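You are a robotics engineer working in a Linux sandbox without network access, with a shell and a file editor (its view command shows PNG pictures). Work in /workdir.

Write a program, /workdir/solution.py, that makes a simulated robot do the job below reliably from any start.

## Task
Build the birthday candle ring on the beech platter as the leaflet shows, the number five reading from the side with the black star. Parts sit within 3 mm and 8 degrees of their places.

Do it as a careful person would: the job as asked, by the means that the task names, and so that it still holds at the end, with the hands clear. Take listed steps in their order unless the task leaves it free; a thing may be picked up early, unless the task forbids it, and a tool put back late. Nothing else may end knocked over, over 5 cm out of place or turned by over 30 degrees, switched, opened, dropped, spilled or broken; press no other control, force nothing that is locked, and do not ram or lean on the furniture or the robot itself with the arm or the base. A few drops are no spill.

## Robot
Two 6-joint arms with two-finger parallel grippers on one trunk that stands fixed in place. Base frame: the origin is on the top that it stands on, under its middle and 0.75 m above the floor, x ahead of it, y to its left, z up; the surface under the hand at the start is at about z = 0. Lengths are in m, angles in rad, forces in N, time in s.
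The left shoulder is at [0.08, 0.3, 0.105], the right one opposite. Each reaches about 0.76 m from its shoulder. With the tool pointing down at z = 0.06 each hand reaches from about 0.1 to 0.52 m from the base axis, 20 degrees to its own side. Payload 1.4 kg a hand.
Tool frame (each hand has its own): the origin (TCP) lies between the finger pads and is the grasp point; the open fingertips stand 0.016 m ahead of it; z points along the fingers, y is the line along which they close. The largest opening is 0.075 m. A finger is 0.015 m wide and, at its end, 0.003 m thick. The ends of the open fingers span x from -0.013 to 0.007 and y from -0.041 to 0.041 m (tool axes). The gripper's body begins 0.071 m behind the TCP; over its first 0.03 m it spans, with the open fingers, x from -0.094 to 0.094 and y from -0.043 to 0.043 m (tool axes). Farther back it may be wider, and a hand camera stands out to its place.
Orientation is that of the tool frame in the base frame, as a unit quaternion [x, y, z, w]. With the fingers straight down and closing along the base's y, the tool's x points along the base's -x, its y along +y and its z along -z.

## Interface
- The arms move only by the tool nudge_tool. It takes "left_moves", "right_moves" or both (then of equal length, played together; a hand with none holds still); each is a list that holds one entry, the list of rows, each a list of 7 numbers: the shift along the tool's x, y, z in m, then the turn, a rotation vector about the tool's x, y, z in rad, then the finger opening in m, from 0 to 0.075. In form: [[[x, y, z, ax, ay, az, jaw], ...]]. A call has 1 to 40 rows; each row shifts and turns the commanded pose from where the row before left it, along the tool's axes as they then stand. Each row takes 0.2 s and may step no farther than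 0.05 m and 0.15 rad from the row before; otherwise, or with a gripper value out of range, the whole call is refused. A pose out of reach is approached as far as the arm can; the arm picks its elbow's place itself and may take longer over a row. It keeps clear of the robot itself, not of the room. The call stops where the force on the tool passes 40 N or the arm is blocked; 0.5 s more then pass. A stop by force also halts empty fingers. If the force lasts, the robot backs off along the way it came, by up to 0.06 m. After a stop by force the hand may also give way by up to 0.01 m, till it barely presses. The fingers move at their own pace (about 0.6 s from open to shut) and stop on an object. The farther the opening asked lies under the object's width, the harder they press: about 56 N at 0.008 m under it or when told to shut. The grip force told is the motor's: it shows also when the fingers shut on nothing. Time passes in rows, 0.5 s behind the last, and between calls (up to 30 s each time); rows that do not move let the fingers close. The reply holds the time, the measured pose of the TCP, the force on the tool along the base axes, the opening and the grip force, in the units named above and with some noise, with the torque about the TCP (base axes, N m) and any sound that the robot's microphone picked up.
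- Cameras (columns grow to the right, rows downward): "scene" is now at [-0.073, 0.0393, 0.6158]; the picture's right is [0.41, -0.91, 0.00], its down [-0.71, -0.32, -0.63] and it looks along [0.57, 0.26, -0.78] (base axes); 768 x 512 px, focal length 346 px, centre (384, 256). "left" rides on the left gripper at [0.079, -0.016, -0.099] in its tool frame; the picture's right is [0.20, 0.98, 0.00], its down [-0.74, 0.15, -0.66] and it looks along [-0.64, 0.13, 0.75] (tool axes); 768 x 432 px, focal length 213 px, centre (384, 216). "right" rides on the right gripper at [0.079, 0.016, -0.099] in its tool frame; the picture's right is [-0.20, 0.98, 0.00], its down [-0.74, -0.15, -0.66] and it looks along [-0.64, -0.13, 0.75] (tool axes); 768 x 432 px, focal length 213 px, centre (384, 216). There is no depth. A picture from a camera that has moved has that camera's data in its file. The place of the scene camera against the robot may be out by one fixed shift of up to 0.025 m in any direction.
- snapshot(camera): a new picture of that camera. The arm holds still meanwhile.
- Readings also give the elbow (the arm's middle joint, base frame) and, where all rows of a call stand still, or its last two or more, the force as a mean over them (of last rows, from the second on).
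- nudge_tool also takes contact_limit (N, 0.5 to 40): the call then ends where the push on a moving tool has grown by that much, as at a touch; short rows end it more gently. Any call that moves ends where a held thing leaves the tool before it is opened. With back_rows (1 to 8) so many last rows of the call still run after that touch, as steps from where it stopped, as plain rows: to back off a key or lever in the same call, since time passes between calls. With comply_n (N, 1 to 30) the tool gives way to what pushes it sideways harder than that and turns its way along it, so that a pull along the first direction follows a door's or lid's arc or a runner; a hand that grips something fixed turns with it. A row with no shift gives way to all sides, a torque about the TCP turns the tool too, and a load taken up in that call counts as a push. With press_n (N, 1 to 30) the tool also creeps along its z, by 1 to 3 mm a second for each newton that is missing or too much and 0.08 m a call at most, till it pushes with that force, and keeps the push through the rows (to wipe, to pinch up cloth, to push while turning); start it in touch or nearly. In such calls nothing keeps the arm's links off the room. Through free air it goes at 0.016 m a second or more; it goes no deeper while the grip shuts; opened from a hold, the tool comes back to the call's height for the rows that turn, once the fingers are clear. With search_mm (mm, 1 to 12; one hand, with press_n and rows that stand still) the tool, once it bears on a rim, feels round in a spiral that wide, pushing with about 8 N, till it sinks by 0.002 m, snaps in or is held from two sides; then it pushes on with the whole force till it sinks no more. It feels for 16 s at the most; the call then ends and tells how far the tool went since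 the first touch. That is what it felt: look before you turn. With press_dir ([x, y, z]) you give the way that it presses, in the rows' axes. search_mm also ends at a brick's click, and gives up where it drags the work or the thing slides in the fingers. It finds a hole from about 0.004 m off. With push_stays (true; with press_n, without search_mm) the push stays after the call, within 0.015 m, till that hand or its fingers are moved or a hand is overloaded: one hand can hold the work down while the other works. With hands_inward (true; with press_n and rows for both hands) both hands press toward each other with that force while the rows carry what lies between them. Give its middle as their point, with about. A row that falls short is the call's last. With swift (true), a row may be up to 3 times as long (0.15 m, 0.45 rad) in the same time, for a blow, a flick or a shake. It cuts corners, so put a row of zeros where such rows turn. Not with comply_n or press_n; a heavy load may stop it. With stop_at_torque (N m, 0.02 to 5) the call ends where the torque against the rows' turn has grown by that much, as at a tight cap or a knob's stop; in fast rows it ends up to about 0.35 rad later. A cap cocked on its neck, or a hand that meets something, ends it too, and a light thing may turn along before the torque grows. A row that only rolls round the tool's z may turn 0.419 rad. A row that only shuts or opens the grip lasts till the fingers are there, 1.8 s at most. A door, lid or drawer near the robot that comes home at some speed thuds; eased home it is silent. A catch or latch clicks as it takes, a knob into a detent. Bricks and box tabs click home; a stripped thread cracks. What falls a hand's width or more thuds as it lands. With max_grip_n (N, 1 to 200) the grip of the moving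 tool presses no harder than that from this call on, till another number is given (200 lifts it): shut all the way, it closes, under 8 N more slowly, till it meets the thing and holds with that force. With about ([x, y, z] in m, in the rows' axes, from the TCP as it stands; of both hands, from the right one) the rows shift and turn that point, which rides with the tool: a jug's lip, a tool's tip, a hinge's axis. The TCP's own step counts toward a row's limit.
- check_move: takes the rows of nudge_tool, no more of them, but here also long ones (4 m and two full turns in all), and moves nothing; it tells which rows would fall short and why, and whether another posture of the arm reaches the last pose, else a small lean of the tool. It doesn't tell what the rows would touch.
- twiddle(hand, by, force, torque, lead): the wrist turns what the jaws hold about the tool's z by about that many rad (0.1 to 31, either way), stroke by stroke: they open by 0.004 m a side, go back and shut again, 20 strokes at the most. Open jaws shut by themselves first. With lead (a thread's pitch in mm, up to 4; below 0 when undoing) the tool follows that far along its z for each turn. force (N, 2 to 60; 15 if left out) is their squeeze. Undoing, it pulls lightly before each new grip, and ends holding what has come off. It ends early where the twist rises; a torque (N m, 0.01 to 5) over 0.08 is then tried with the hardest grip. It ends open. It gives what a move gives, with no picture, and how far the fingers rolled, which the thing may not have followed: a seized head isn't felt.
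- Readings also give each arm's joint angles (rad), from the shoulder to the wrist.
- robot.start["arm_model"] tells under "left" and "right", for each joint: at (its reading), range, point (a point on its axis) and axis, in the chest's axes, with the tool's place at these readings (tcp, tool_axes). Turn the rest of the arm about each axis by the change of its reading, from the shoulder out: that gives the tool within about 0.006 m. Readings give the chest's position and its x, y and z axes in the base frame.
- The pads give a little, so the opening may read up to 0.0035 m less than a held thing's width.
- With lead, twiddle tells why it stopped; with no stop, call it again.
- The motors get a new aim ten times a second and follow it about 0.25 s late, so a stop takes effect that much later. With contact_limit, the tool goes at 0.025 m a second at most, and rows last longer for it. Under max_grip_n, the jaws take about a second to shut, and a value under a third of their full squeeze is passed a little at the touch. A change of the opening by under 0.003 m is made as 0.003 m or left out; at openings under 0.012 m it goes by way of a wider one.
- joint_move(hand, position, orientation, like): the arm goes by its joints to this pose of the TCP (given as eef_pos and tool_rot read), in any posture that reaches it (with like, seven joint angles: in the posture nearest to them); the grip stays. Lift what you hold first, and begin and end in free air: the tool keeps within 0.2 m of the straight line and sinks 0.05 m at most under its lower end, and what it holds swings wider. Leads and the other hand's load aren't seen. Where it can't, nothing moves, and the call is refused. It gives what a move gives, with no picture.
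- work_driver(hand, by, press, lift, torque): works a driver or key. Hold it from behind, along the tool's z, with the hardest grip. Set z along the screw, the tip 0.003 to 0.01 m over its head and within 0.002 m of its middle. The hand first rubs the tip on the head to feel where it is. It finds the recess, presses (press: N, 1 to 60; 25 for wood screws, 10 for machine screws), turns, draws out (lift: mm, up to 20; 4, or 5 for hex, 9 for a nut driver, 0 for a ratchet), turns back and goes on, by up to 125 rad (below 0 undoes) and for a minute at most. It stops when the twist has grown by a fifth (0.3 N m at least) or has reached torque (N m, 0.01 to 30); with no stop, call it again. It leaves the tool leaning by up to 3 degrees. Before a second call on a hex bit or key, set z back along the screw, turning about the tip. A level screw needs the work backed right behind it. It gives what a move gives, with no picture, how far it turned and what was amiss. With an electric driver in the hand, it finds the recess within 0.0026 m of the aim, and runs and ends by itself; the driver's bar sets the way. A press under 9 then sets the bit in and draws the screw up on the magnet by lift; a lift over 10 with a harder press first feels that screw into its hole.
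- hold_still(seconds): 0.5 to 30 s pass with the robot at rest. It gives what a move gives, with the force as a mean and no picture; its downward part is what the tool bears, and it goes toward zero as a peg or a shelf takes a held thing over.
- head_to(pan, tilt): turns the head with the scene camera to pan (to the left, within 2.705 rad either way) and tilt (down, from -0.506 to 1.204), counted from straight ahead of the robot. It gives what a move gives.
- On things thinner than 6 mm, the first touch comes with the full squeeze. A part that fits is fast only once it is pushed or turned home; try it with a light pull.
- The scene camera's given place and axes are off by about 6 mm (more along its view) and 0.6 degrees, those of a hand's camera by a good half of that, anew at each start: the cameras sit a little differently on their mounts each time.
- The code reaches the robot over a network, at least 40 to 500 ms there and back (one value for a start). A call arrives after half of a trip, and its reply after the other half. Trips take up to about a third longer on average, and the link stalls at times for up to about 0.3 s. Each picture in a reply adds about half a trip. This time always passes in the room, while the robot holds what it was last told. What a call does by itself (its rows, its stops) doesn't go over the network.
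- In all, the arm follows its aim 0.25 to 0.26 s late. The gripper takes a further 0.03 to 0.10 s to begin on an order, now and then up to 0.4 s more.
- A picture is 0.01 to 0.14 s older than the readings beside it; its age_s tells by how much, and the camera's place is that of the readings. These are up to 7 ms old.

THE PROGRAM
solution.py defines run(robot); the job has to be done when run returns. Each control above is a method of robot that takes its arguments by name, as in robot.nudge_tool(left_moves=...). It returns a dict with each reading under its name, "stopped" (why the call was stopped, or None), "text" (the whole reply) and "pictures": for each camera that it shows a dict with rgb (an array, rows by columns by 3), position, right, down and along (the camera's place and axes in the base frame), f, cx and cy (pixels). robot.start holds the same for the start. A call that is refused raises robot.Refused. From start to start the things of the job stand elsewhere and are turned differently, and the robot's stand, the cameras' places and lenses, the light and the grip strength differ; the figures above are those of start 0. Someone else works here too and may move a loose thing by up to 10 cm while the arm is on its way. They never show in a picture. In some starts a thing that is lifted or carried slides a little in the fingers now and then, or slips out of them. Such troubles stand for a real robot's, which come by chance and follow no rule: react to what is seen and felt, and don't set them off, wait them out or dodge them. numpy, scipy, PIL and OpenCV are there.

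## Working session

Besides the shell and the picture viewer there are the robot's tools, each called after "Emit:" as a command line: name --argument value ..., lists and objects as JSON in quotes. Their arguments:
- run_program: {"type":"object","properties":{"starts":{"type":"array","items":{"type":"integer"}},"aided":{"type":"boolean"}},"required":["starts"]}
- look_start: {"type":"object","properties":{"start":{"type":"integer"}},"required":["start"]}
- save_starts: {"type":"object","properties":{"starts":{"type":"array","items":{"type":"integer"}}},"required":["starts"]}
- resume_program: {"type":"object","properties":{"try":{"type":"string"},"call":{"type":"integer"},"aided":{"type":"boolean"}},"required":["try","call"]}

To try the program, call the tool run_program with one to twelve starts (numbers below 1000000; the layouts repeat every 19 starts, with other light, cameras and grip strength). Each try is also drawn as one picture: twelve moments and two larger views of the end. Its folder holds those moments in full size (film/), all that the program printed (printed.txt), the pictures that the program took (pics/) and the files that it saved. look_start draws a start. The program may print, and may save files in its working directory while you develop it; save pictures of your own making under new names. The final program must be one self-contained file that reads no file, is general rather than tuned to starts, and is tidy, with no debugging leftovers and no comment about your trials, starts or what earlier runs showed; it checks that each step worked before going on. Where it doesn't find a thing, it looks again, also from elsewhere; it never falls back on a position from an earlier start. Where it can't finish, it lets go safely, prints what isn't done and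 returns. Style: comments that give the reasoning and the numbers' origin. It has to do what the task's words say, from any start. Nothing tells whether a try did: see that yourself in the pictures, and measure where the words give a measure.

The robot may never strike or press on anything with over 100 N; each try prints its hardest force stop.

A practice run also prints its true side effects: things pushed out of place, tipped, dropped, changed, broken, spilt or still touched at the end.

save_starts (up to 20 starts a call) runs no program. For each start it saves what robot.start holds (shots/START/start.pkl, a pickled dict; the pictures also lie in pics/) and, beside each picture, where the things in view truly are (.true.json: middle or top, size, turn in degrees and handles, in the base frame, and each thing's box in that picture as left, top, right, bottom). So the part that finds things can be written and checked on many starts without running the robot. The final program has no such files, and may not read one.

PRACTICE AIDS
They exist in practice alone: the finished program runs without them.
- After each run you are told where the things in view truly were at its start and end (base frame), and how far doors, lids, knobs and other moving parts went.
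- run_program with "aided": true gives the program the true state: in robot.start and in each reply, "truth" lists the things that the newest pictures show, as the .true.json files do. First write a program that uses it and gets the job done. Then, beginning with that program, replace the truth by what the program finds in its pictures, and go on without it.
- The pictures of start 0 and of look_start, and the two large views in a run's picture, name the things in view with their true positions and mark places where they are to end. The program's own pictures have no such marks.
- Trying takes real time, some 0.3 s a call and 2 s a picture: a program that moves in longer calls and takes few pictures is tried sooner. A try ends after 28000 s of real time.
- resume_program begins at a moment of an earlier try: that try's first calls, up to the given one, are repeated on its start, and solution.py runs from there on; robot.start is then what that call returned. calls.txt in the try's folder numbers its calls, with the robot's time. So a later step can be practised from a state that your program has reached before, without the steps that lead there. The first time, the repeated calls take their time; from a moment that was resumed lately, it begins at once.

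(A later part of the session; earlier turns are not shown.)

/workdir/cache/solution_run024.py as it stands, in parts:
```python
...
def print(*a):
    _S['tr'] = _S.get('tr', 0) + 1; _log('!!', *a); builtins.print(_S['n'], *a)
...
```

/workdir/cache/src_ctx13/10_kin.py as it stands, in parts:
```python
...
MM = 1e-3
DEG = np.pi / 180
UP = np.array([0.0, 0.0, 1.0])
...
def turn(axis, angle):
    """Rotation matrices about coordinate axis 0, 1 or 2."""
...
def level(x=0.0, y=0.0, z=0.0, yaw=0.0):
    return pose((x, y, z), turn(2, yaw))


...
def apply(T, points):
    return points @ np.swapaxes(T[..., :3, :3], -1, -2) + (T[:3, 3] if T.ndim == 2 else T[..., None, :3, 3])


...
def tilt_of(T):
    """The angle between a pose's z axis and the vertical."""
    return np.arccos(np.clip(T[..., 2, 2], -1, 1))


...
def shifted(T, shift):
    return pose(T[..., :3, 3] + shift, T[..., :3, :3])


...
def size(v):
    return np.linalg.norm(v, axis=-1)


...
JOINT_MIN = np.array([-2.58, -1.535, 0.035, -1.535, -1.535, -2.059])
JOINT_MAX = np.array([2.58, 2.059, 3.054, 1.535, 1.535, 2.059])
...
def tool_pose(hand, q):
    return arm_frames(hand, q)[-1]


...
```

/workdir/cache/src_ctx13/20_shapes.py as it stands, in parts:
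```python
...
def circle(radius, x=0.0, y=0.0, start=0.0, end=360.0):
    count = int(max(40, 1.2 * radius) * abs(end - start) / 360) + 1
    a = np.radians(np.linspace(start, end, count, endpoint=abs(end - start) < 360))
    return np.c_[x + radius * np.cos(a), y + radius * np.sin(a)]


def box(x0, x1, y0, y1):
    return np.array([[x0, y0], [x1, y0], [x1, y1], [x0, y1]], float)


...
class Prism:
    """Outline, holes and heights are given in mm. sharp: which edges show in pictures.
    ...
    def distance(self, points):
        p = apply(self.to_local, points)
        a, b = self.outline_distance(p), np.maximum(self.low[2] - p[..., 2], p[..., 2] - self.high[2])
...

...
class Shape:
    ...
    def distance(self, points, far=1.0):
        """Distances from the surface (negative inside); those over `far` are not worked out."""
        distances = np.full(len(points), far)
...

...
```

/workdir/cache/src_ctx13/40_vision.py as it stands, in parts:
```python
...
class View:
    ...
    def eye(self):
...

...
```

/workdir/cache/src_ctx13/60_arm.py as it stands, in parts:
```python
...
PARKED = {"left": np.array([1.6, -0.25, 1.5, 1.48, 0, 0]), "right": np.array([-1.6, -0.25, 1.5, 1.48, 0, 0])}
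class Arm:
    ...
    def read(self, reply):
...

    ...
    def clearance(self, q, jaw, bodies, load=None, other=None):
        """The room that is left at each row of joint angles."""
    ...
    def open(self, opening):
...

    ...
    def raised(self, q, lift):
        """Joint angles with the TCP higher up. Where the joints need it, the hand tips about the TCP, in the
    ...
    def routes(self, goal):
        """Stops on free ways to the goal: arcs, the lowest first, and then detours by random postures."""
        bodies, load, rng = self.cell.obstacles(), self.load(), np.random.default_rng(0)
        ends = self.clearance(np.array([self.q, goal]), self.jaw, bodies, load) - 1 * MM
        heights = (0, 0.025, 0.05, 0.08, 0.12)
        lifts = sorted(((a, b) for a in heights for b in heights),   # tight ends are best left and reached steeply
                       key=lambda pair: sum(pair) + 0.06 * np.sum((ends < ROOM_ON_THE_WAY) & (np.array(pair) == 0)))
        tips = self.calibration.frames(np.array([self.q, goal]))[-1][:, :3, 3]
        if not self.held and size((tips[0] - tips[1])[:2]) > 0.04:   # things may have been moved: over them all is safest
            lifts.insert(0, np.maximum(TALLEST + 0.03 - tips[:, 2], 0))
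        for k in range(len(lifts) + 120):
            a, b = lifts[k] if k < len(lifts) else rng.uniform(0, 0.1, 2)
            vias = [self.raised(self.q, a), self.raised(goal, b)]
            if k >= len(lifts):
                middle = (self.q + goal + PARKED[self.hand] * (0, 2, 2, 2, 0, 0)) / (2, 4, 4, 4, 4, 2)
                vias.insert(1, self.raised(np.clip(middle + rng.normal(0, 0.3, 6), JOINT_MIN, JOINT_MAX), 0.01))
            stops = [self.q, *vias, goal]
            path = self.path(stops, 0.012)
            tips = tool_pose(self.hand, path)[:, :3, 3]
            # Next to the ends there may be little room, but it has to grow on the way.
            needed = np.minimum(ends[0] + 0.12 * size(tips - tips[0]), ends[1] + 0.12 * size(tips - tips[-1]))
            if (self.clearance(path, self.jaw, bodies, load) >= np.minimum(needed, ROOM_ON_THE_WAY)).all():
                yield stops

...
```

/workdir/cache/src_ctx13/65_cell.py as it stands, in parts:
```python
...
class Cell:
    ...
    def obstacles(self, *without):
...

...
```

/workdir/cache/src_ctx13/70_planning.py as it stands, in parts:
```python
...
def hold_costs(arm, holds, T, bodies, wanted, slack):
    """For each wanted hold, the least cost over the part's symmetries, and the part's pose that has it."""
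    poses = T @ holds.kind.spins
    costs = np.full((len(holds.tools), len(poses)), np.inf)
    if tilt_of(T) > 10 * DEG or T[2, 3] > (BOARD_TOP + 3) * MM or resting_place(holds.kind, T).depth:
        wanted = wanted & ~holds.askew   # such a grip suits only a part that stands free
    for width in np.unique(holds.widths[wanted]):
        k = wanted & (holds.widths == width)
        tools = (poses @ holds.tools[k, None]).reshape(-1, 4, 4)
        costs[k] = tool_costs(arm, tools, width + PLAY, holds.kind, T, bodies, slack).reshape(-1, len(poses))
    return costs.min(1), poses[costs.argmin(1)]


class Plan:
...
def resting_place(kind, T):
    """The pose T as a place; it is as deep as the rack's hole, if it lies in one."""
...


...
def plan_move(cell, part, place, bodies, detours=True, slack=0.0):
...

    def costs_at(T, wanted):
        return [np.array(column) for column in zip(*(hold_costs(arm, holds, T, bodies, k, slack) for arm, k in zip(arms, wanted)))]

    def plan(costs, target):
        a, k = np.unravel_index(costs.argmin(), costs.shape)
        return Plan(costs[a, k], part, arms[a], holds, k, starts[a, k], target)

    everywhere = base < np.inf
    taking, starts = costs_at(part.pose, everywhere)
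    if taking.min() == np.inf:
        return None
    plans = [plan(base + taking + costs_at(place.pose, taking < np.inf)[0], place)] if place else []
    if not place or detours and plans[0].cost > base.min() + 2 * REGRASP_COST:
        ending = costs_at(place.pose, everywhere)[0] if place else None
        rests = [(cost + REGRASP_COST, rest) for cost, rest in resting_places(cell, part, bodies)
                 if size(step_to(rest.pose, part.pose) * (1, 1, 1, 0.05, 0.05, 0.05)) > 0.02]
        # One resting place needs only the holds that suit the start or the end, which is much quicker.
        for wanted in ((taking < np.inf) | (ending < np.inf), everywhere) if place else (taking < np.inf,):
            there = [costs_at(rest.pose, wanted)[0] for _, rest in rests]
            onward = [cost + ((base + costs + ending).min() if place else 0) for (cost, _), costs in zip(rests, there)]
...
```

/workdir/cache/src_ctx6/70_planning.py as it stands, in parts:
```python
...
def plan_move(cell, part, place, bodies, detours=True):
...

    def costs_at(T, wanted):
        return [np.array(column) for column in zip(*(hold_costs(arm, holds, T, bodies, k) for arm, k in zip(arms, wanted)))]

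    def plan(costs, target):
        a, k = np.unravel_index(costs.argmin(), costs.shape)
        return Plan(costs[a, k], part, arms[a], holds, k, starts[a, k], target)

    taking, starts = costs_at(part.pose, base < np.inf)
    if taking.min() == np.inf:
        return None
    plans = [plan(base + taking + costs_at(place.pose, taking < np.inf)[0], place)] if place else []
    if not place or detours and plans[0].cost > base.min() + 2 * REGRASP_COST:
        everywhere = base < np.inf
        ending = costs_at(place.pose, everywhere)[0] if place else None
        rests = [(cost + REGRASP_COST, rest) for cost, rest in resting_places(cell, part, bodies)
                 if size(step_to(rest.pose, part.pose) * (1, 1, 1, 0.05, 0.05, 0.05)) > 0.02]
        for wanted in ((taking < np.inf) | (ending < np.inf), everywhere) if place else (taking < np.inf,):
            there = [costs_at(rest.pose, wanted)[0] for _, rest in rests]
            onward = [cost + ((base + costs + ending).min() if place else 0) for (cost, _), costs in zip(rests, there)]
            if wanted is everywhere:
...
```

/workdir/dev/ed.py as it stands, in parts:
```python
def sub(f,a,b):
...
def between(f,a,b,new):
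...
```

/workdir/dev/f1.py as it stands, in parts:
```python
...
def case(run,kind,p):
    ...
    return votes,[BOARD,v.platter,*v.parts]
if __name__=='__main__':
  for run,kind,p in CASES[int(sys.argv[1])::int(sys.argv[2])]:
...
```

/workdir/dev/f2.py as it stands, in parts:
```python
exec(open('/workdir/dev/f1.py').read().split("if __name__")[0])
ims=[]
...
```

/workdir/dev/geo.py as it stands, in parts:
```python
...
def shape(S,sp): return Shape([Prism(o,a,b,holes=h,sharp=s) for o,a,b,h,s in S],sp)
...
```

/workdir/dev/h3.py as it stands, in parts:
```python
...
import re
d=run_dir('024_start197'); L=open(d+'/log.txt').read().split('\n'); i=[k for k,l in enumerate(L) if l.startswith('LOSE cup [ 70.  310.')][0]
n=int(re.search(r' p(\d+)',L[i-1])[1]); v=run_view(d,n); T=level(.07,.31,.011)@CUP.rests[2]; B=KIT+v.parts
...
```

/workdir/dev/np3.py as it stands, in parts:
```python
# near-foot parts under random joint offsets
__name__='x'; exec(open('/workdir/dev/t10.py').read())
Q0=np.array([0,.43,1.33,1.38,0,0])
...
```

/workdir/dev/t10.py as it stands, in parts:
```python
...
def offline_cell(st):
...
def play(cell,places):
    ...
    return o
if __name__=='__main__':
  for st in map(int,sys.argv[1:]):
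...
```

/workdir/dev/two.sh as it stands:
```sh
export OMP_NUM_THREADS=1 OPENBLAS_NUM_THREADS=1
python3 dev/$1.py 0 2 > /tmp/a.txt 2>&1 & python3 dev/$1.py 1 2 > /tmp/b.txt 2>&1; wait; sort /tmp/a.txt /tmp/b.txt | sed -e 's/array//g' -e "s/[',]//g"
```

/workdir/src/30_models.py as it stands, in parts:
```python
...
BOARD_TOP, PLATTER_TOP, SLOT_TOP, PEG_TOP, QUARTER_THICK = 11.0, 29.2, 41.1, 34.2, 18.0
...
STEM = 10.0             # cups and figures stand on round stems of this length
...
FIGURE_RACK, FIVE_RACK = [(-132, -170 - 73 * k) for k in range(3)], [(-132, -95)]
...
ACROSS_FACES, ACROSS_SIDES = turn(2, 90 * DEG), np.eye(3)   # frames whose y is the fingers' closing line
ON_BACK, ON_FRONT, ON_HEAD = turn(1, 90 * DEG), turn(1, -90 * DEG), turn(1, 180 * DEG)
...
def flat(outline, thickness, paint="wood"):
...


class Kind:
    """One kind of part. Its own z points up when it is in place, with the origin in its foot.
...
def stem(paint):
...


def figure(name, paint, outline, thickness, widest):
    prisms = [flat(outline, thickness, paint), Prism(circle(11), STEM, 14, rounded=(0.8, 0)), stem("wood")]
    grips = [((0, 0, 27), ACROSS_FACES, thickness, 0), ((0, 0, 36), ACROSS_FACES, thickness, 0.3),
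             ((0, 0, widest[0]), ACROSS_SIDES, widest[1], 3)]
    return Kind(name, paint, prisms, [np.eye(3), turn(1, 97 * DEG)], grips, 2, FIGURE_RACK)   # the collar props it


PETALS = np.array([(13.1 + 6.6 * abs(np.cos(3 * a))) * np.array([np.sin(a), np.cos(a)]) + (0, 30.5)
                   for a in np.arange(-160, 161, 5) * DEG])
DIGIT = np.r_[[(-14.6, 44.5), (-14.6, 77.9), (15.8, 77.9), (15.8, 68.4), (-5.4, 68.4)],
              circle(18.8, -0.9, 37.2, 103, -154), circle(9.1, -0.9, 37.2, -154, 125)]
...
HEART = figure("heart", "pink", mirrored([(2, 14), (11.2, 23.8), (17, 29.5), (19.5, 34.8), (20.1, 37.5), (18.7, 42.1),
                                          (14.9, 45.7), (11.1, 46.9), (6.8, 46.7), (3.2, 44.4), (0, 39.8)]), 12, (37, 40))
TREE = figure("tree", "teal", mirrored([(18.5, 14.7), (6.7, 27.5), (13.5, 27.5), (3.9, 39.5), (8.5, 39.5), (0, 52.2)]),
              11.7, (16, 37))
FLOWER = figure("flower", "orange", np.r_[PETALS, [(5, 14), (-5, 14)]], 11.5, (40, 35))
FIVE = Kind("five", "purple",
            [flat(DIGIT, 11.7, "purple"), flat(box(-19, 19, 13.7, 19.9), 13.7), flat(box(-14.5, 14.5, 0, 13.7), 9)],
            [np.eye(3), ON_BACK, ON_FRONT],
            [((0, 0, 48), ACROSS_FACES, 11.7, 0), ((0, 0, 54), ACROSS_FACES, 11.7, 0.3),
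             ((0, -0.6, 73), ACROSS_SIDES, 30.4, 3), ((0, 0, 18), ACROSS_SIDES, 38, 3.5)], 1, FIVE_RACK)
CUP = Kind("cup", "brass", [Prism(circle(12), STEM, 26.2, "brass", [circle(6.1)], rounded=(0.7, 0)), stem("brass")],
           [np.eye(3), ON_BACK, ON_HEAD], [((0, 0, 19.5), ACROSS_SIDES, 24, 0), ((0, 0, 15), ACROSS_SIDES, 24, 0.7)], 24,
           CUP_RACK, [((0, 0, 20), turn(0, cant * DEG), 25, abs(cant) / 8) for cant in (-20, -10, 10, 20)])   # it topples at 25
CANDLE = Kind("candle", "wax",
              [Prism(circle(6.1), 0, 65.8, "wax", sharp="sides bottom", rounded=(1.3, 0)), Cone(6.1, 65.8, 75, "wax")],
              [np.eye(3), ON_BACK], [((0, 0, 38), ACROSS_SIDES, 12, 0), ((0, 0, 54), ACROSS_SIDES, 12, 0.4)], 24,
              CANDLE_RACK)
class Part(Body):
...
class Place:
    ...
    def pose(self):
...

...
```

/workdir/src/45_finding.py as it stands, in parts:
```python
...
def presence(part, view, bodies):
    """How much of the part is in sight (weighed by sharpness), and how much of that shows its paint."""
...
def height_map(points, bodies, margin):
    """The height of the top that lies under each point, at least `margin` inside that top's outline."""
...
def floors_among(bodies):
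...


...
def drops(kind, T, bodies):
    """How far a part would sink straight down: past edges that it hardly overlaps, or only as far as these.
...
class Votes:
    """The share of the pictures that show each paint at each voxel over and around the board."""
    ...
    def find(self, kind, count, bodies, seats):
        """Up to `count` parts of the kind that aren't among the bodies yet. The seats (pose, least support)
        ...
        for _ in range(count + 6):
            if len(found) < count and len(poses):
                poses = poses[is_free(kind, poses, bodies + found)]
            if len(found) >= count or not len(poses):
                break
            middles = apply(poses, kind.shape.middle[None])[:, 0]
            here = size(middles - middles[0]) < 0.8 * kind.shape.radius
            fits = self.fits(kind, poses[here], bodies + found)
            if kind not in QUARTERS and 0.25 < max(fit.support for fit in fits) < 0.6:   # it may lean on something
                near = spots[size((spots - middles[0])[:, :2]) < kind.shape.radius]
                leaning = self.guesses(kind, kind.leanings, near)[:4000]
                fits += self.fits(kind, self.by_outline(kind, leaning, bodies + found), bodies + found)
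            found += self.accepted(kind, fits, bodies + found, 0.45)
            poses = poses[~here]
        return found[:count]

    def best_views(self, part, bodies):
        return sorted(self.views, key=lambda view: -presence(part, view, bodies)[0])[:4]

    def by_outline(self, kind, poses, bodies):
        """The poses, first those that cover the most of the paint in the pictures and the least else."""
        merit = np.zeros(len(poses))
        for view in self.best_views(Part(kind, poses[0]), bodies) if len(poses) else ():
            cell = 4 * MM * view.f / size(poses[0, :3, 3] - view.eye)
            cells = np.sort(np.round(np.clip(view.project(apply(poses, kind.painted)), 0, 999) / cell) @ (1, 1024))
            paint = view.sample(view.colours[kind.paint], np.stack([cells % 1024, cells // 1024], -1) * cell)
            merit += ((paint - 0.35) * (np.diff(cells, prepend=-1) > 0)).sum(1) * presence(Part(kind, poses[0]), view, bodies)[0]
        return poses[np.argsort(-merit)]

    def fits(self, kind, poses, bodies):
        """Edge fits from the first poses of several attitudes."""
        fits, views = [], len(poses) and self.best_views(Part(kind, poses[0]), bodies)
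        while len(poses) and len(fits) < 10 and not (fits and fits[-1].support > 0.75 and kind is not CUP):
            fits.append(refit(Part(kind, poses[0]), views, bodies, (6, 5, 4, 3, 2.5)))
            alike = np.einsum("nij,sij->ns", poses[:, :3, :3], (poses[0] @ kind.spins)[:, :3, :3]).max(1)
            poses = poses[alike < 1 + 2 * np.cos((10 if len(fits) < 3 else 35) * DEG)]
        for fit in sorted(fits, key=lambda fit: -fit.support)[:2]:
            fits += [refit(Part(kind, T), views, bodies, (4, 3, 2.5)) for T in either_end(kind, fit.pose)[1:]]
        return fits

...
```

```bash
cd /workdir; cat > dev/f3.py <<'E'
exec(open('/workdir/dev/f1.py').read().split("if __name__")[0])
_f=Votes.fits
def f(self,kind,poses,bodies):
    r=_f(self,kind,poses,bodies); print('fits',len(poses),len(poses) and apply(poses[0],kind.shape.middle)*1e3,[('%.2f'%x.support,int(x.askew),round(tilt_of(x.pose)/DEG)) for x in r], 'first',[p[2,:3].round(1) for p in poses[:3]]); return r
Votes.fits=f
for p in (105,165):
    votes,bodies=case('193',TREE,p); print(p,len(votes.views),votes.find(TREE,1,bodies,[]))
E
python3 dev/f3.py | cut -c1-400
```

```text
fits 1730 [-130.  -250.    37.1] [('0.23', 0, 0), ('0.20', 0, 0), ('0.22', 0, 0), ('0.20', 0, 0), ('0.18', 0, 0), ('0.19', 0, 0), ('0.18', 0, 97), ('0.19', 0, 97), ('0.18', 0, 97), ('0.16', 0, 97)] first [array([0., 0., 1.]), array([0., 0., 1.]), array([0., 0., 1.])]
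fits 260 [-120.   -270.     20.43] [('0.17', 0, 97), ('0.16', 0, 97), ('0.12', 0, 97), ('0.17', 0, 97), ('0.13', 0, 97), ('0.11', 0, 97), ('0.13', 0, 97), ('0.12', 0, 97), ('0.14', 0, 97), ('0.15', 0, 0)] first [array([-1. ,  0. , -0.1]), array([-1. ,  0. , -0.1]), array([-1. ,  0. , -0.1])]
fits 29 [-125.  -275.    47.1] [('0.16', 0, 0), ('0.16', 0, 0), ('0.16', 0, 0), ('0.11', 0, 0), ('0.16', 0, 0), ('0.15', 0, 0)] first [array([0., 0., 1.]), array([0., 0., 1.]), array([0., 0., 1.])]
fits 7 [-135.  -225.    47.1] [('0.17', 0, 0), ('0.16', 0, 0), ('0.16', 0, 0), ('0.16', 0, 0), ('0.14', 0, 0)] first [array([0., 0., 1.]), array([0., 0., 1.]), array([0., 0., 1.])]
fits 22 [135.   425.     9.43] [('0.32', 1, 101), ('0.55', 1, 105), ('0.37', 0, 97), ('0.47', 0, 97), ('0.63', 1, 101), ('0.32', 0, 97)] first [array([-1. ,  0. , -0.1]), array([-1. ,  0. , -0.1]), array([-1. ,  0. , -0.1])]
fits 14 [-100.    375.      9.43] [('0.32', 0, 97), ('0.16', 0, 97), ('0.13', 0, 97), ('0.22', 0, 0), ('0.16', 0, 0), ('0.16', 0, 97), ('0.33', 0, 97), ('0.18', 0, 0)] first [array([-1. ,  0. , -0.1]), array([-1. ,  0. , -0.1]), array([-1. ,  0. , -0.1])]
fits 950 [-115.   395.    23.9] [('0.26', 1, 44), ('0.29', 1, 103), ('0.19', 0, 97), ('0.37', 1, 106), ('0.12', 0, 97), ('0.24', 0, 97), ('0.19', 0, 97), ('0.33', 1, 76), ('0.31', 1, 43), ('0.21', 0, 97)] first [array([-0.4,  0.6,  0.7]), array([ 0.8,  0.6, -0.3]), array([-0.8,  0.3,  0.5])]
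fits 4 [-155.    375.      9.43] [('0.21', 0, 97), ('0.17', 0, 97), ('0.17', 0, 97)] first [array([-1. ,  0. , -0.1]), array([-1. ,  0. , -0.1]), array([-1. ,  0. , -0.1])]
105 4 []
fits 1729 [-130.  -250.    37.1] [('0.22', 0, 0), ('0.23', 0, 0), ('0.22', 0, 0), ('0.20', 0, 97), ('0.24', 0, 0), ('0.14', 0, 0), ('0.19', 0, 97), ('0.21', 0, 97), ('0.18', 0, 97), ('0.22', 0, 97)] first [array([0., 0., 1.]), array([0., 0., 1.]), array([0., 0., 1.])]
fits 181 [-120.   -270.     20.43] [('0.12', 0, 97), ('0.10', 0, 97), ('0.11', 0, 97), ('0.10', 0, 97), ('0.14', 0, 97), ('0.13', 0, 97), ('0.08', 0, 97), ('0.13', 0, 97), ('0.12', 0, 97)] first [array([-1. ,  0. , -0.1]), array([-1. ,  0. , -0.1]), array([-1. ,  0. , -0.1])]
fits 1 [-120.   -230.     20.43] [('0.10', 0, 97)] first [array([-1. ,  0. , -0.1])]
165 4 []
```

```bash
cd /workdir; cat > /tmp/e.py <<'E'
exec(open('/workdir/dev/ed.py').read())
f='/workdir/src/45_finding.py'
sub(f,'''            if kind not in QUARTERS and 0.25 < max(fit.support for fit in fits) < 0.6:   # it may lean on something
''','''            # A poor fit may mean that it leans on something; a very poor one of brass or wax is merely wood.
            if kind not in QUARTERS and 0.25 * (kind in (CUP, CANDLE)) < max(fit.support for fit in fits) < 0.6:
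''')
sub(f,'''        merit = np.zeros(len(poses))
        for view in self.best_views(Part(kind, poses[0]), bodies) if len(poses) else ():
            cell = 4 * MM * view.f / size(poses[0, :3, 3] - view.eye)
''','''        if not len(poses):
            return poses
        part, merit = Part(kind, poses[0]), 0
        for view in self.best_views(part, bodies):
            cell = 4 * MM * view.f / size(part.middle - view.eye)   # as wide as the painted points lie apart
''')
sub(f,'''presence(Part(kind, poses[0]), view, bodies)[0]
        return''','''presence(part, view, bodies)[0]
        return''')
f='/workdir/src/60_arm.py'
between(f,'''        for k in range(len(lifts) + 120):''','''            if (self.clearance(path''','''        for k, (a, b) in enumerate([*lifts, *lifts, *rng.uniform(0, 0.1, (120, 2))]):
            vias = [self.raised(self.q, a), self.raised(goal, b)]
            if k >= 2 * len(lifts):
                middle = (self.q + goal + PARKED[self.hand] * (0, 2, 2, 2, 0, 0)) / (2, 4, 4, 4, 4, 2)
                vias.insert(1, self.raised(np.clip(middle + rng.normal(0, 0.3, 6), JOINT_MIN, JOINT_MAX), 0.01))
            stops = [self.q, *vias, goal]
            path = self.path(stops, 0.012)
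            tips = tool_pose(self.hand, path)[:, :3, 3]
            # Next to the ends there may be little room, but it has to grow on the way. If no arc allows that,
            # as beside a tall candle, it may begin to grow 30 mm later.
            away = size(tips - tips[[0, -1], None]) - 0.03 * (k >= len(lifts))
            needed = (ends[:, None] + 0.12 * away).min(0)
''')
E
cat dev/ed.py; python3 /tmp/e.py; sed -n '/def routes/,/yield stops/p' src/60_arm.py; python3 dev/w1.py | head -9; sh dev/two.sh f1 | head -12
```

```text
def sub(f,a,b):
    f='/workdir/src/'+f if '/' not in f else f
    s=open(f).read(); assert a in s,(f,a); open(f,'w').write(s.replace(a,b))
def between(f,a,b,new):
    f='/workdir/src/'+f if '/' not in f else f
    s=open(f).read(); i=s.index(a); j=s.index(b,i) if b else len(s); open(f,'w').write(s[:i]+new+s[j:])
    def routes(self, goal):
        """Stops on free ways to the goal: arcs, the lowest first, and then detours by random postures."""
        bodies, load, rng = self.cell.obstacles(), self.load(), np.random.default_rng(0)
        ends = self.clearance(np.array([self.q, goal]), self.jaw, bodies, load) - 1 * MM
        heights = (0, 0.025, 0.05, 0.08, 0.12)
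        lifts = sorted(((a, b) for a in heights for b in heights),   # tight ends are best left and reached steeply
                       key=lambda pair: sum(pair) + 0.06 * np.sum((ends < ROOM_ON_THE_WAY) & (np.array(pair) == 0)))
        tips = self.calibration.frames(np.array([self.q, goal]))[-1][:, :3, 3]
        if not self.held and size((tips[0] - tips[1])[:2]) > 0.04:   # things may have been moved: over them all is safest
            lifts.insert(0, np.maximum(TALLEST + 0.03 - tips[:, 2], 0))
        for k, (a, b) in enumerate([*lifts, *lifts, *rng.uniform(0, 0.1, (120, 2))]):
            vias = [self.raised(self.q, a), self.raised(goal, b)]
            if k >= 2 * len(lifts):
                middle = (self.q + goal + PARKED[self.hand] * (0, 2, 2, 2, 0, 0)) / (2, 4, 4, 4, 4, 2)
                vias.insert(1, self.raised(np.clip(middle + rng.normal(0, 0.3, 6), JOINT_MIN, JOINT_MAX), 0.01))
            stops = [self.q, *vias, goal]
            path = self.path(stops, 0.012)
            tips = tool_pose(self.hand, path)[:, :3, 3]
            # Next to the ends there may be little room, but it has to grow on the way. If no arc allows that,
            # as beside a tall candle, it may begin to grow 30 mm later.
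            away = size(tips - tips[[0, -1], None]) - 0.03 * (k >= len(lifts))
            needed = (ends[:, None] + 0.12 * away).min(0)
            if (self.clearance(path, self.jaw, bodies, load) >= np.minimum(needed, ROOM_ON_THE_WAY)).all():
                yield stops
base [-0.31 -0.46  0.  ] 0.06048948746438212 q [-1.18 -0.3   2.5   0.88  0.27 -2.03]
[-254.91  170.     12.62] 2.4 goal [ 1.85  0.41  1.83  1.05 -0.51  1.24] ends [ 6.4 20. ] True 1.4
[-205.09  170.     12.62] 3.4 goal [ 1.19  0.47  1.75  1.13  0.49 -1.13] ends [ 6.4 17.1] True 0.7
[-190.   -344.91   12.62] 3.4 goal [-1.36  0.31  2.02  1.32  0.11 -0.18] ends [ 6.4  16.54] True 0.1
[  62.39 -207.61   23.62] 2.9 goal [-0.43  0.05  2.25  0.62  0.5  -1.98] ends [ 6.4 20. ] True 0.3
[  80.   -214.91   23.62] 2.4 goal [-0.42  0.47  1.7   1.19  0.48 -1.1 ] ends [ 6.4 20. ] True 0.3
[  27.61 -282.39   23.62] 2.3 goal [-0.18  0.45  1.74  1.26 -0.43  0.89] ends [ 6.4 20. ] True 1.0
[  10.   -275.09   23.62] 2.4 goal [-0.1   0.05  2.25  0.78 -0.53  1.69] ends [ 6.4  18.16] True 1.0
0.05 0.05 [ 6  6  6 10 15 13 12  9  6  5  4  6  6  6  5  5  7  6  8  8  5  3  1 -1 -1 -2 -1  0  1  3  4  5  6  6  5  3  1 -1  0 -1  0  0  0  0  0  2  3  5  6  8  7  5  3  2  0 -2
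193 candle 352 1s [(([ -96.55 -311.63   30.97]) up ([ 0.99 -0.   -0.14]) z ([-0.99  0.01 -0.14]) sup 0.69 askew 1)]
193 candle 369 0s [(([ -68.99 -195.68   33.03]) up ([-1.  0.  0.]) z ([-0.06  1.    0.  ]) sup 0.77 askew 0)]
193 heart 324 0s [(([  66.95 -145.25   34.5 ]) up ([-0.  0.  1.]) z ([0. 0. 1.]) sup 0.77 askew 0)]
193 tree 105 4s [(([-132.3  -249.55   42.12]) up ([0.01 0.59 0.81]) z ([ 0.   -0.59  0.81]) sup 0.76 askew 1)]
193 tree 125 4s [(([-132.35 -249.76   42.1 ]) up ([0.01 0.58 0.81]) z ([-0.   -0.58  0.81]) sup 0.78 askew 1)]
193 tree 145 3s [(([-132.36 -249.65   42.18]) up ([0.   0.59 0.81]) z ([ 0.   -0.59  0.81]) sup 0.76 askew 1)]
193 tree 165 3s [(([-132.47 -249.36   42.51]) up ([0.02 0.59 0.81]) z ([-0.01 -0.59  0.81]) sup 0.78 askew 1)]
193 tree 205 5s [(([-132.42 -249.24   42.39]) up ([0.01 0.59 0.8 ]) z ([ 0.01 -0.59  0.8 ]) sup 0.69 askew 1)]
193 tree 245 4s [(([-132.47 -249.54   42.36]) up ([0.01 0.58 0.82]) z ([-0.01 -0.58  0.82]) sup 0.74 askew 1)]
195 flower 81 22s []
195 flower 85 1s [(([-105.24 -316.21   27.37]) up ([-0.91  0.07 -0.41]) z ([ 0.91 -0.01 -0.41]) sup 0.67 askew 1)]
195 flower 89 4s [(([-105.23 -315.98   27.53]) up ([-0.91  0.06 -0.42]) z ([ 0.91 -0.01 -0.42]) sup 0.70 askew 1)]
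```

```bash
cd /workdir; sed -i "s/^for p in (105,165):/for p in (81,):/; s/case('193',TREE,p)/case('195',FLOWER,p)/; s/votes.find(TREE/votes.find(FLOWER/" dev/f3.py; python3 dev/f3.py | cut -c1-400 | head -4
```

```text
fits 1324 [ -95.   -315.     20.55] [('0.20', 0, 97), ('0.19', 0, 97), ('0.18', 0, 97), ('0.14', 0, 97), ('0.19', 0, 97), ('0.24', 0, 97), ('0.33', 1, 100), ('0.24', 0, 0), ('0.21', 0, 97), ('0.20', 0, 0)] first [array([-1. ,  0. , -0.1]), array([-1. ,  0. , -0.1]), array([-1. ,  0. , -0.1])]
fits 4000 [-100.   -305.     28.79] [('0.24', 0, 97), ('0.30', 1, 109), ('0.22', 0, 97), ('0.24', 0, 97), ('0.21', 0, 97), ('0.25', 0, 97), ('0.24', 0, 97), ('0.23', 0, 97), ('0.20', 0, 97), ('0.19', 0, 97)] first [array([0.6, 0.8, 0.3]), array([-0.8,  0.3, -0.5]), array([0.8, 0.6, 0.3])]
fits 269 [-105.  -295.    36.1] [('0.20', 0, 0), ('0.20', 0, 0), ('0.21', 0, 0), ('0.18', 0, 0), ('0.19', 0, 0), ('0.15', 0, 97), ('0.18', 0, 97), ('0.17', 0, 97), ('0.20', 0, 97), ('0.19', 0, 97)] first [array([0., 0., 1.]), array([0., 0., 1.]), array([0., 0., 1.])]
fits 4000 [-100.   -305.     28.79] [('0.24', 0, 97), ('0.30', 1, 109), ('0.22', 0, 97), ('0.24', 0, 97), ('0.21', 0, 97), ('0.25', 0, 97), ('0.24', 0, 97), ('0.23', 0, 97), ('0.20', 0, 97), ('0.19', 0, 97)] first [array([0.6, 0.8, 0.3]), array([-0.8,  0.3, -0.5]), array([0.8, 0.6, 0.3])]
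```

```bash
cd /workdir; cat > dev/f4.py <<'E'
exec(open('/workdir/dev/f1.py').read().split("if __name__")[0])
votes,bodies=case('195',FLOWER,85); T=votes.find(FLOWER,1,bodies,[])[0].pose
votes,bodies=case('195',FLOWER,81)
_b=Votes.by_outline
def near(P):
    d=size(apply(P,FLOWER.shape.middle[None])[:,0]-apply(T,FLOWER.shape.middle)); a=np.einsum("nij,sij->ns",P[:,:3,:3],(T@FLOWER.spins)[:,:3,:3]).max(1)
    return np.flatnonzero((d<.006)&(a>1+2*np.cos(20*DEG)))[:8]
_g=Votes.guesses
def g(self,kind,rests,spots):
    r=_g(self,kind,rests,spots); print('guesses',len(r),near(r)); return r
Votes.guesses=g
def b(self,kind,poses,bodies):
    r=_b(self,kind,poses,bodies); print('outline',near(r),[round(presence(Part(kind,poses[0]),v,bodies)[0],2) for v in self.views],[np.round(presence(Part(kind,T),v,bodies),2) for v in self.views]); sys.exit()
Votes.by_outline=b
votes.find(FLOWER,1,bodies,[])
E
python3 dev/f4.py
```

```text
guesses 1818 []
guesses 129348 [ 1240  2981  4683  4889  6548  6630  7667 10445]
outline [40 60] [np.float64(1.0), np.float64(0.73), np.float64(1.0), np.float64(0.3)] [array([1.  , 0.31]), array([0.68, 0.68]), array([1.  , 0.56]), array([0.31, 0.46])]
```

```bash
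cd /workdir; sed -i 's/merit += ((paint - 0.35) \* (np.diff/merit += (((paint > 0.1) - 0.5) * (np.diff/' src/45_finding.py; python3 dev/f4.py;  sh dev/two.sh f1 | head -18
```

```text
guesses 1818 []
guesses 129348 [ 1240  2981  4683  4889  6548  6630  7667 10445]
outline [27 34] [np.float64(1.0), np.float64(0.73), np.float64(1.0), np.float64(0.3)] [array([1.  , 0.31]), array([0.68, 0.68]), array([1.  , 0.56]), array([0.31, 0.46])]
193 candle 352 1s [(([ -96.55 -311.63   30.97]) up ([ 0.99 -0.   -0.14]) z ([-0.99  0.01 -0.14]) sup 0.69 askew 1)]
193 candle 369 0s [(([ -68.99 -195.68   33.03]) up ([-1.  0.  0.]) z ([-0.06  1.    0.  ]) sup 0.77 askew 0)]
193 heart 324 0s [(([  66.95 -145.25   34.5 ]) up ([-0.  0.  1.]) z ([0. 0. 1.]) sup 0.77 askew 0)]
193 tree 105 4s [(([-132.33 -249.53   42.11]) up ([0.01 0.59 0.81]) z ([ 0.   -0.59  0.81]) sup 0.75 askew 1)]
193 tree 125 3s [(([-132.34 -249.73   42.14]) up ([0.01 0.58 0.82]) z ([ 0.   -0.58  0.82]) sup 0.78 askew 1)]
193 tree 145 3s [(([-132.36 -249.65   42.18]) up ([0.   0.59 0.81]) z ([ 0.   -0.59  0.81]) sup 0.76 askew 1)]
193 tree 165 2s [(([-132.64 -249.23   42.83]) up ([0.02 0.59 0.81]) z ([-0.01 -0.59  0.81]) sup 0.76 askew 1)]
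193 tree 205 4s [(([-132.54 -249.12   42.47]) up ([0.01 0.59 0.81]) z ([ 0.   -0.59  0.81]) sup 0.76 askew 1)]
193 tree 245 3s [(([-132.47 -249.54   42.36]) up ([0.01 0.58 0.82]) z ([-0.01 -0.58  0.82]) sup 0.74 askew 1)]
195 flower 81 21s []
195 flower 85 1s [(([-105.24 -316.21   27.37]) up ([-0.91  0.07 -0.41]) z ([ 0.91 -0.01 -0.41]) sup 0.67 askew 1)]
195 flower 89 4s [(([-105.23 -315.98   27.53]) up ([-0.91  0.06 -0.42]) z ([ 0.91 -0.01 -0.42]) sup 0.70 askew 1)]
195 tree 116 2s [(([ 191.09 -305.05    9.43]) up ([-0.99 -0.   -0.12]) z ([ 0.44 -0.89 -0.12]) sup 0.55 askew 0)]
195 tree 120 1s [(([ 191.88 -305.22    9.51]) up ([-0.97 -0.19 -0.17]) z ([ 0.42 -0.89 -0.17]) sup 0.70 askew 1)]
195 tree 124 3s [(([ 191.15 -304.56    9.55]) up ([-0.99 -0.   -0.12]) z ([ 0.42 -0.9  -0.12]) sup 0.50 askew 0)]
195 tree 128 2s [(([ 191.44 -305.13    9.46]) up ([-0.99 -0.   -0.12]) z ([ 0.41 -0.9  -0.12]) sup 0.52 askew 0)]
195 tree 132 2s [(([ 191.71 -305.15    9.38]) up ([-0.99 -0.   -0.12]) z ([ 0.42 -0.9  -0.12]) sup 0.58 askew 0)]
195 tree 136 2s [(([ 191.34 -305.45    9.43]) up ([-0.99 -0.   -0.12]) z ([ 0.42 -0.9  -0.12]) sup 0.57 askew 0)]
```

```bash
cd /workdir; cat > dev/g1.py <<'E'
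# planner on figures that have fallen near their rack / near the ring
exec(open('/workdir/dev/t10.py').read().split("if __name__")[0])
def fallen(cell,kind,rng,centre,spread):
    others=[b for b in cell.obstacles() if getattr(b,'kind',None) is not kind or b.place]
    while True:
        xy=centre+rng.normal(0,spread,2); rest=kind.rests[rng.integers(1,len(kind.rests))]
        z=height_map(np.array([[*xy,0]]),floors_among(cell.bodies()),0)[0]
        if kind is not CANDLE and z not in (0,BOARD_TOP*MM,PLATTER_TOP*MM): continue
        T=level(*xy,z,rng.uniform(0,6.3))@rest; P=apply(shifted(T,.0012*UP),kind.skin)
        if min(b.distance(P,.01).min() for b in others)>0.0003 and abs(min(drops(kind,T,cell.bodies())))<.001: return T
if __name__=='__main__':
  for st in list(range(19,38))[int(sys.argv[1])::int(sys.argv[2])]:
    rng=np.random.default_rng(st); o=[]; t=time.time()
    for kind in (FIVE,FLOWER,TREE,HEART):
        cell=offline_cell(st); k=[p.kind for p in cell.places].index(kind)
        for pl in cell.places[:k]:
            p=[p for p in cell.parts if p.kind is pl.kind and not p.place][0]; p.pose=pl.pose; p.place=pl; pl.part=p
        part=[p for p in cell.parts if p.kind is kind][0]
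        near_ring=rng.uniform()<.3
        part.pose=fallen(cell,kind,rng,cell.places[k].pose[:2,3] if near_ring else part.pose[:2,3],.03); m=part.middle*1e3
        o.append('[%d %d %d] '%tuple(m)+' '.join(play(cell,[cell.places[k]])))
    print(st,' | '.join(o),round(time.time()-t),flush=True)
E
time timeout 570 sh dev/two.sh g1
```

```text
19 [100 -164 17] fivL18.1>top fivL8.1 | [-178 -341 9] floL20.6 | [-202 -226 9] treL16.6>top treL8.0 | [-186 -191 9] hea:NONE 18
20 [-33 8 36] fiv:NONE | [-218 -285 9] floL17.3>top floL8.1 | [-86 -116 20] tre:NONE | [209 -263 9] hea:NONE 8
21 [-102 -117 17] fiv:NONE | [-97 -294 20] flo:NONE | [-91 -112 20] tre:NONE | [-198 -181 9] heaR35.2>top heaL26.9>top heaL13.1>top heaL0.9 19
22 [-256 153 6] fivL7.8 | [-183 -350 9] flo:NONE | [-195 -286 9] tre:NONE | [56 -124 20] heaL22.3>top heaL13.1>rack heaL0.9 52
23 [-217 153 6] fivL17.8>top fivL7.9 | [-19 -319 20] canL10.8>top floL21.9>top floL12.5>rack floL1.0 | [-2 -133 20] tre:NONE | [-59 134 20] heaL24.3>top heaL13.1>top heaL0.9 50
24 [-152 -55 17] fivL20.9>top fivL8.1 | [-32 -13 38] flo:NONE | [159 -216 9] tre:NONE | [-99 -109 20] heaL19.8>top heaL9.9 28
25 [30 -4 36] fiv:NONE | [-137 44 20] floL22.4>top floL13.2>top floL0.9 | [-28 -28 38] tre:NONE | [-113 -133 20] hea:NONE 13
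26 [-124 -131 17] fivL23.3>top fivL13.3>top fivL1.5 | [-133 49 20] floL17.8>top floL8.3 | [-188 -227 9] tre:NONE | [-156 -129 20] hea:NONE 27
27 [-100 -110 17] fiv:NONE | [-121 61 20] flo:NONE | [-17 -34 38] tre:NONE | [103 -137 20] heaL19.1>top heaL9.9 18
28 [-217 179 6] fivL23.1>top fivL13.2>top fivL1.3 | [-38 -16 38] flo:NONE | [-11 -137 20] tre:NONE | [-182 -162 9] hea:NONE 24
29 [35 4 36] fiv:NONE | [-189 -280 9] floL22.7>top floL13.4>rack floL0.9 | [-38 -16 38] tre:NONE | [206 -271 9] heaL25.0>top heaL13.1>top heaL0.9 20
30 [-32 2 36] fiv:NONE | [-204 -305 9] floL20.2 | [0 -38 38] tre:NONE | [-78 131 20] hea:NONE 6
31 [73 -121 17] fivL7.9 | [-129 49 20] floL22.3>top floL12.7>rack floL1.0 | [13 -136 20] tre:NONE | [-188 -151 9] hea:NONE 56
32 [32 -6 36] fiv:NONE | [-87 -377 9] floL25.3>top floL13.8>top floL0.9 | [-222 -258 9] tre:NONE | [-107 -134 20] heaL33.5>top heaL21.9>top heaL12.8>rack heaL0.9 63
33 [-155 -51 17] fiv:NONE | [-216 -310 9] floL9.1 | [-95 -235 20] tre:NONE | [-2 46 38] hea:NONE 5
34 [-30 -5 36] fiv:NONE | [-101 -376 9] floL17.3>top floL8.1 | [-209 -265 9] treL24.1>top treL9.2 | [-107 -140 20] hea:NONE 19
35 [-206 163 6] fivL17.8>top fivL7.9 | [-126 -22 20] flo:NONE | [-198 -221 9] tre:NONE | [-113 -145 20] hea:NONE 48
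36 [31 -9 36] fiv:NONE | [29 -305 20] floL23.2>top floL12.5>rack floL1.0 | [-92 -221 20] tre:NONE | [-107 -128 20] hea:NONE 14
37 [-223 111 6] fivL23.1>top fivL13.2>top fivL1.3 | [-208 -361 9] flo:NONE | [-30 -135 20] tre:NONE | [-189 -189 9] heaL22.3>top heaL13.1>rack heaL0.9 76
real	5m22.728s
user	9m18.974s
sys	0m1.363s
```

```bash
cd /workdir; for f in runs/0{11,13,14,18,19,22,23,24,25}*/log.txt; do n=$(grep -c "^TAKE" $f); grep -n "slipped out" $f | while IFS=: read l rest; do k=$(head -$l $f | grep -c "^TAKE"); echo "$f take $k/$n $rest | $(sed -n "$((l-2))p" $f | cut -c1-110)"; done; done | sed 's/runs\///; s/\/log.txt//'; ls runs/0{11,13,14,18,19,22,23,24,25}*/log.txt | wc -l
```

```text
013_start57 take 2/18 !! red quarter: the red quarter has slipped out |    c47 t137 l rows19  tool[  60.7 -172.2   74.2] foot[  54.2 -176.2   51.8] gap0.0 F[-0.9 -0.3  0.1] stopped i
014_start82 take 9/23 !! cup at -67.5 degrees: the cup has slipped out |    c325 t551 l rows35  tool[-130.5  139.3  118.5] foot[-130.3  140.1   87.1] gap0.0 F[1.1 0.7 0.1] stopped in 
019_start102 take 8/24 !! cup at -22.5 degrees: the cup has slipped out |    c280 t429 l rows5  tool[-151.1  239.8   67.8] foot[-154.8  237.9   34.9] gap0.0 F[-0.9 -1.1 -2.1] stopped i
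022_start102 take 13/25 !! cup at -67.5 degrees: the cup has slipped out |    c452 t781 l rows36  tool[ 77.7 302.8  79.3] foot[ 74.2 287.   71.8] gap0.0 F[0.  0.4 1.2] stopped in row 5 
022_start121 take 1/32 !! red quarter: the red quarter has slipped out |    c48 t136 l rows4 {'contact_limit': 10} tool[47.7 72.7 72. ] foot[55.6 57.5 42.5] gap0.0 F[ 0.  -0.5  2. ] s
022_start121 take 13/32 !! cup at 67.5 degrees: the cup has slipped out |    c630 t1116 l rows5  tool[ 86.  303.3  56.6] foot[ 71.7 317.6  45.4] gap0.0 F[-1.2 -0.7 -2.9] stopped in row
022_start95 take 5/22 !! five: the five has slipped out |    c197 t308 l rows31  tool[ 210.  -137.   103.7] foot[ 154.1 -131.    52.7] gap0.0 F[-0.3 -0.1  0. ] stopped 
024_start190 take 13/22 !! cup at -157.5 degrees: the cup has slipped out |    c451 t828 l rows5  tool[ 57.5 311.8  63. ] foot[ 56.5 311.4  32.8] gap0.0 F[-0.3 -0.1 -1.6] stopped in row 
024_start207 take 5/20 !! green quarter: the green quarter has slipped out |    c151 t260 l rows5  tool[ 22.5 231.9  53.5] foot[ 15.9 235.7  32.7] gap27.4 F[ 0.   0.1 -2.5]  
42
```

```bash
cd /workdir; cat > /tmp/e.py <<'E'
exec(open('/workdir/dev/ed.py').read())
f='30_models.py'
between(f,'''def figure(name, paint''','''PETALS =''','''def outline_pinches(prisms):
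    """Pinches across a flat part, wherever two points of its outline face each other and are the first that
    the pads, 15 mm wide, would touch. An edge within 6 degrees of square counts as such a point."""
    skin, pinches = np.vstack([prism.skin(1 * MM) for prism in prisms]) / MM, []
    for frame in turn(0, np.arange(0, 180, 15) * DEG):
        _, along, aside = (skin @ frame).T
        for middle in np.arange(aside.min(), aside.max(), 5):
            off = np.abs(aside - middle)
            ends = [np.argmax(np.where(off < 8, side * along - 0.1 * off, -np.inf)) for side in (1, -1)]
            if off[ends].max() < 4 and 10 < np.ptp(along[ends]) < 60:
                pinches.append((frame @ (0, along[ends].mean(), middle), frame, round(np.ptp(along[ends])), 4))
    return pinches


def figure(name, paint, outline, thickness, *widths):
    """widths: heights at which its sides can be gripped, and how wide it is there."""
    prisms = [flat(outline, thickness, paint), Prism(circle(11), STEM, 14, rounded=(0.8, 0)), stem("wood")]
    grips = [((0, 0, 27), ACROSS_FACES, thickness, 0), ((0, 0, 36), ACROSS_FACES, thickness, 0.3),
             *(((0, 0, height), ACROSS_SIDES, width, 3) for height, width in widths)]
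    rests = [np.eye(3), turn(1, 97 * DEG)]   # the collar props it
    return Kind(name, paint, prisms, rests, grips, 2, FIGURE_RACK, outline_pinches(prisms))


''')
sub(f,'''11.7, (16, 37))''','''11.7, (16, 37), (29, 27))''')
sub(f,'''FIVE = Kind("five", "purple",
            [flat(DIGIT, 11.7, "purple"), flat(box(-19, 19, 13.7, 19.9), 13.7), flat(box(-14.5, 14.5, 0, 13.7), 9)],
            [np.eye(3), ON_BACK, ON_FRONT],
''','''FIVE_PRISMS = [flat(DIGIT, 11.7, "purple"), flat(box(-19, 19, 13.7, 19.9), 13.7), flat(box(-14.5, 14.5, 0, 13.7), 9)]
FIVE = Kind("five", "purple", FIVE_PRISMS, [np.eye(3), ON_BACK, ON_FRONT],
''')
sub(f,'''38, 3.5)], 1, FIVE_RACK)''','''38, 3.5)],
            1, FIVE_RACK, outline_pinches(FIVE_PRISMS))''')
f='70_planning.py'
sub(f,'''    if tilt_of(T) > 10 * DEG or T[2, 3] > (BOARD_TOP + 3) * MM or resting_place(holds.kind, T).depth:
        wanted = wanted & ~holds.askew   # such a grip suits only a part that stands free
''','''    upright = tilt_of(T) < 10 * DEG
    stands_free = upright and T[2, 3] < (BOARD_TOP + 3) * MM and not resting_place(holds.kind, T).depth
    if not stands_free if holds.kind is CUP else upright:   # a pinch is too unsure to put a part in a hole with
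        wanted = wanted & ~holds.askew
''')
sub(f,'''    everywhere = base < np.inf
    taking, starts = costs_at(part.pose, everywhere)
    if taking.min() == np.inf:
        return None
''','''    taking, starts = costs_at(part.pose, base < np.inf)
    if taking.min() == np.inf:
        return None
    everywhere = ~holds.askew | (taking < np.inf)
''')
E
python3 /tmp/e.py; cat > /tmp/t.py <<'E'
exec(open('/workdir/dev/lib.py').read())
for k in (HEART,TREE,FLOWER,FIVE):
    print(k.name,len(k.pinches),[(round(np.arctan2(f[2,1],f[1,1])/DEG),*np.round(p[1:]).astype(int).tolist(),w) for p,f,w,c in k.pinches])
E
python3 /tmp/t.py
```

```text
heart 17 [(0, 0, 0, 16), (0, 0, 10, 22), (0, 0, 15, 22), (0, 0, 35, 40), (0, 0, 40, 40), (15, -1, 39, 39), (30, 1, 36, 37), (60, 4, 23, 51), (75, 1, 24, 50), (90, 10, 23, 47), (90, 5, 23, 47), (90, -5, 23, 47), (90, -10, 23, 47), (105, -2, 23, 50), (120, -5, 22, 51), (135, -2, 28, 44), (165, 1, 39, 39)]
tree 15 [(0, 0, 0, 16), (0, 0, 15, 37), (0, 0, 30, 27), (30, 7, 5, 30), (30, 4, 9, 30), (60, -11, 34, 42), (75, -4, 26, 52), (90, 4, 26, 52), (90, -1, 26, 52), (120, 11, 35, 42), (120, 7, 32, 42), (150, 3, 22, 34), (150, -5, 9, 30), (150, -7, 4, 30), (165, 2, 21, 34)]
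flower 18 [(0, 0, 0, 16), (0, 0, 20, 35), (0, 0, 25, 35), (0, 0, 35, 35), (0, 0, 40, 35), (30, 0, 30, 39), (30, -7, 43, 25), (60, 7, 19, 48), (60, 3, 22, 48), (75, -2, 25, 51), (90, 3, 25, 50), (90, -2, 25, 50), (105, 1, 24, 51), (120, 8, 35, 35), (120, -1, 22, 48), (120, -6, 20, 48), (150, 1, 33, 39), (150, -1, 28, 39)]
five 15 [(0, 0, 0, 29), (0, 0, 5, 29), (0, 0, 10, 38), (0, 0, 15, 38), (0, 0, 20, 38), (0, -1, 65, 30), (0, -1, 70, 30), (0, -1, 75, 30), (15, -1, 22, 39), (15, -1, 74, 32), (45, 1, 15, 43), (135, 1, 63, 45), (135, 3, 32, 48), (150, -4, 7, 39), (165, 0, 35, 37)]
```

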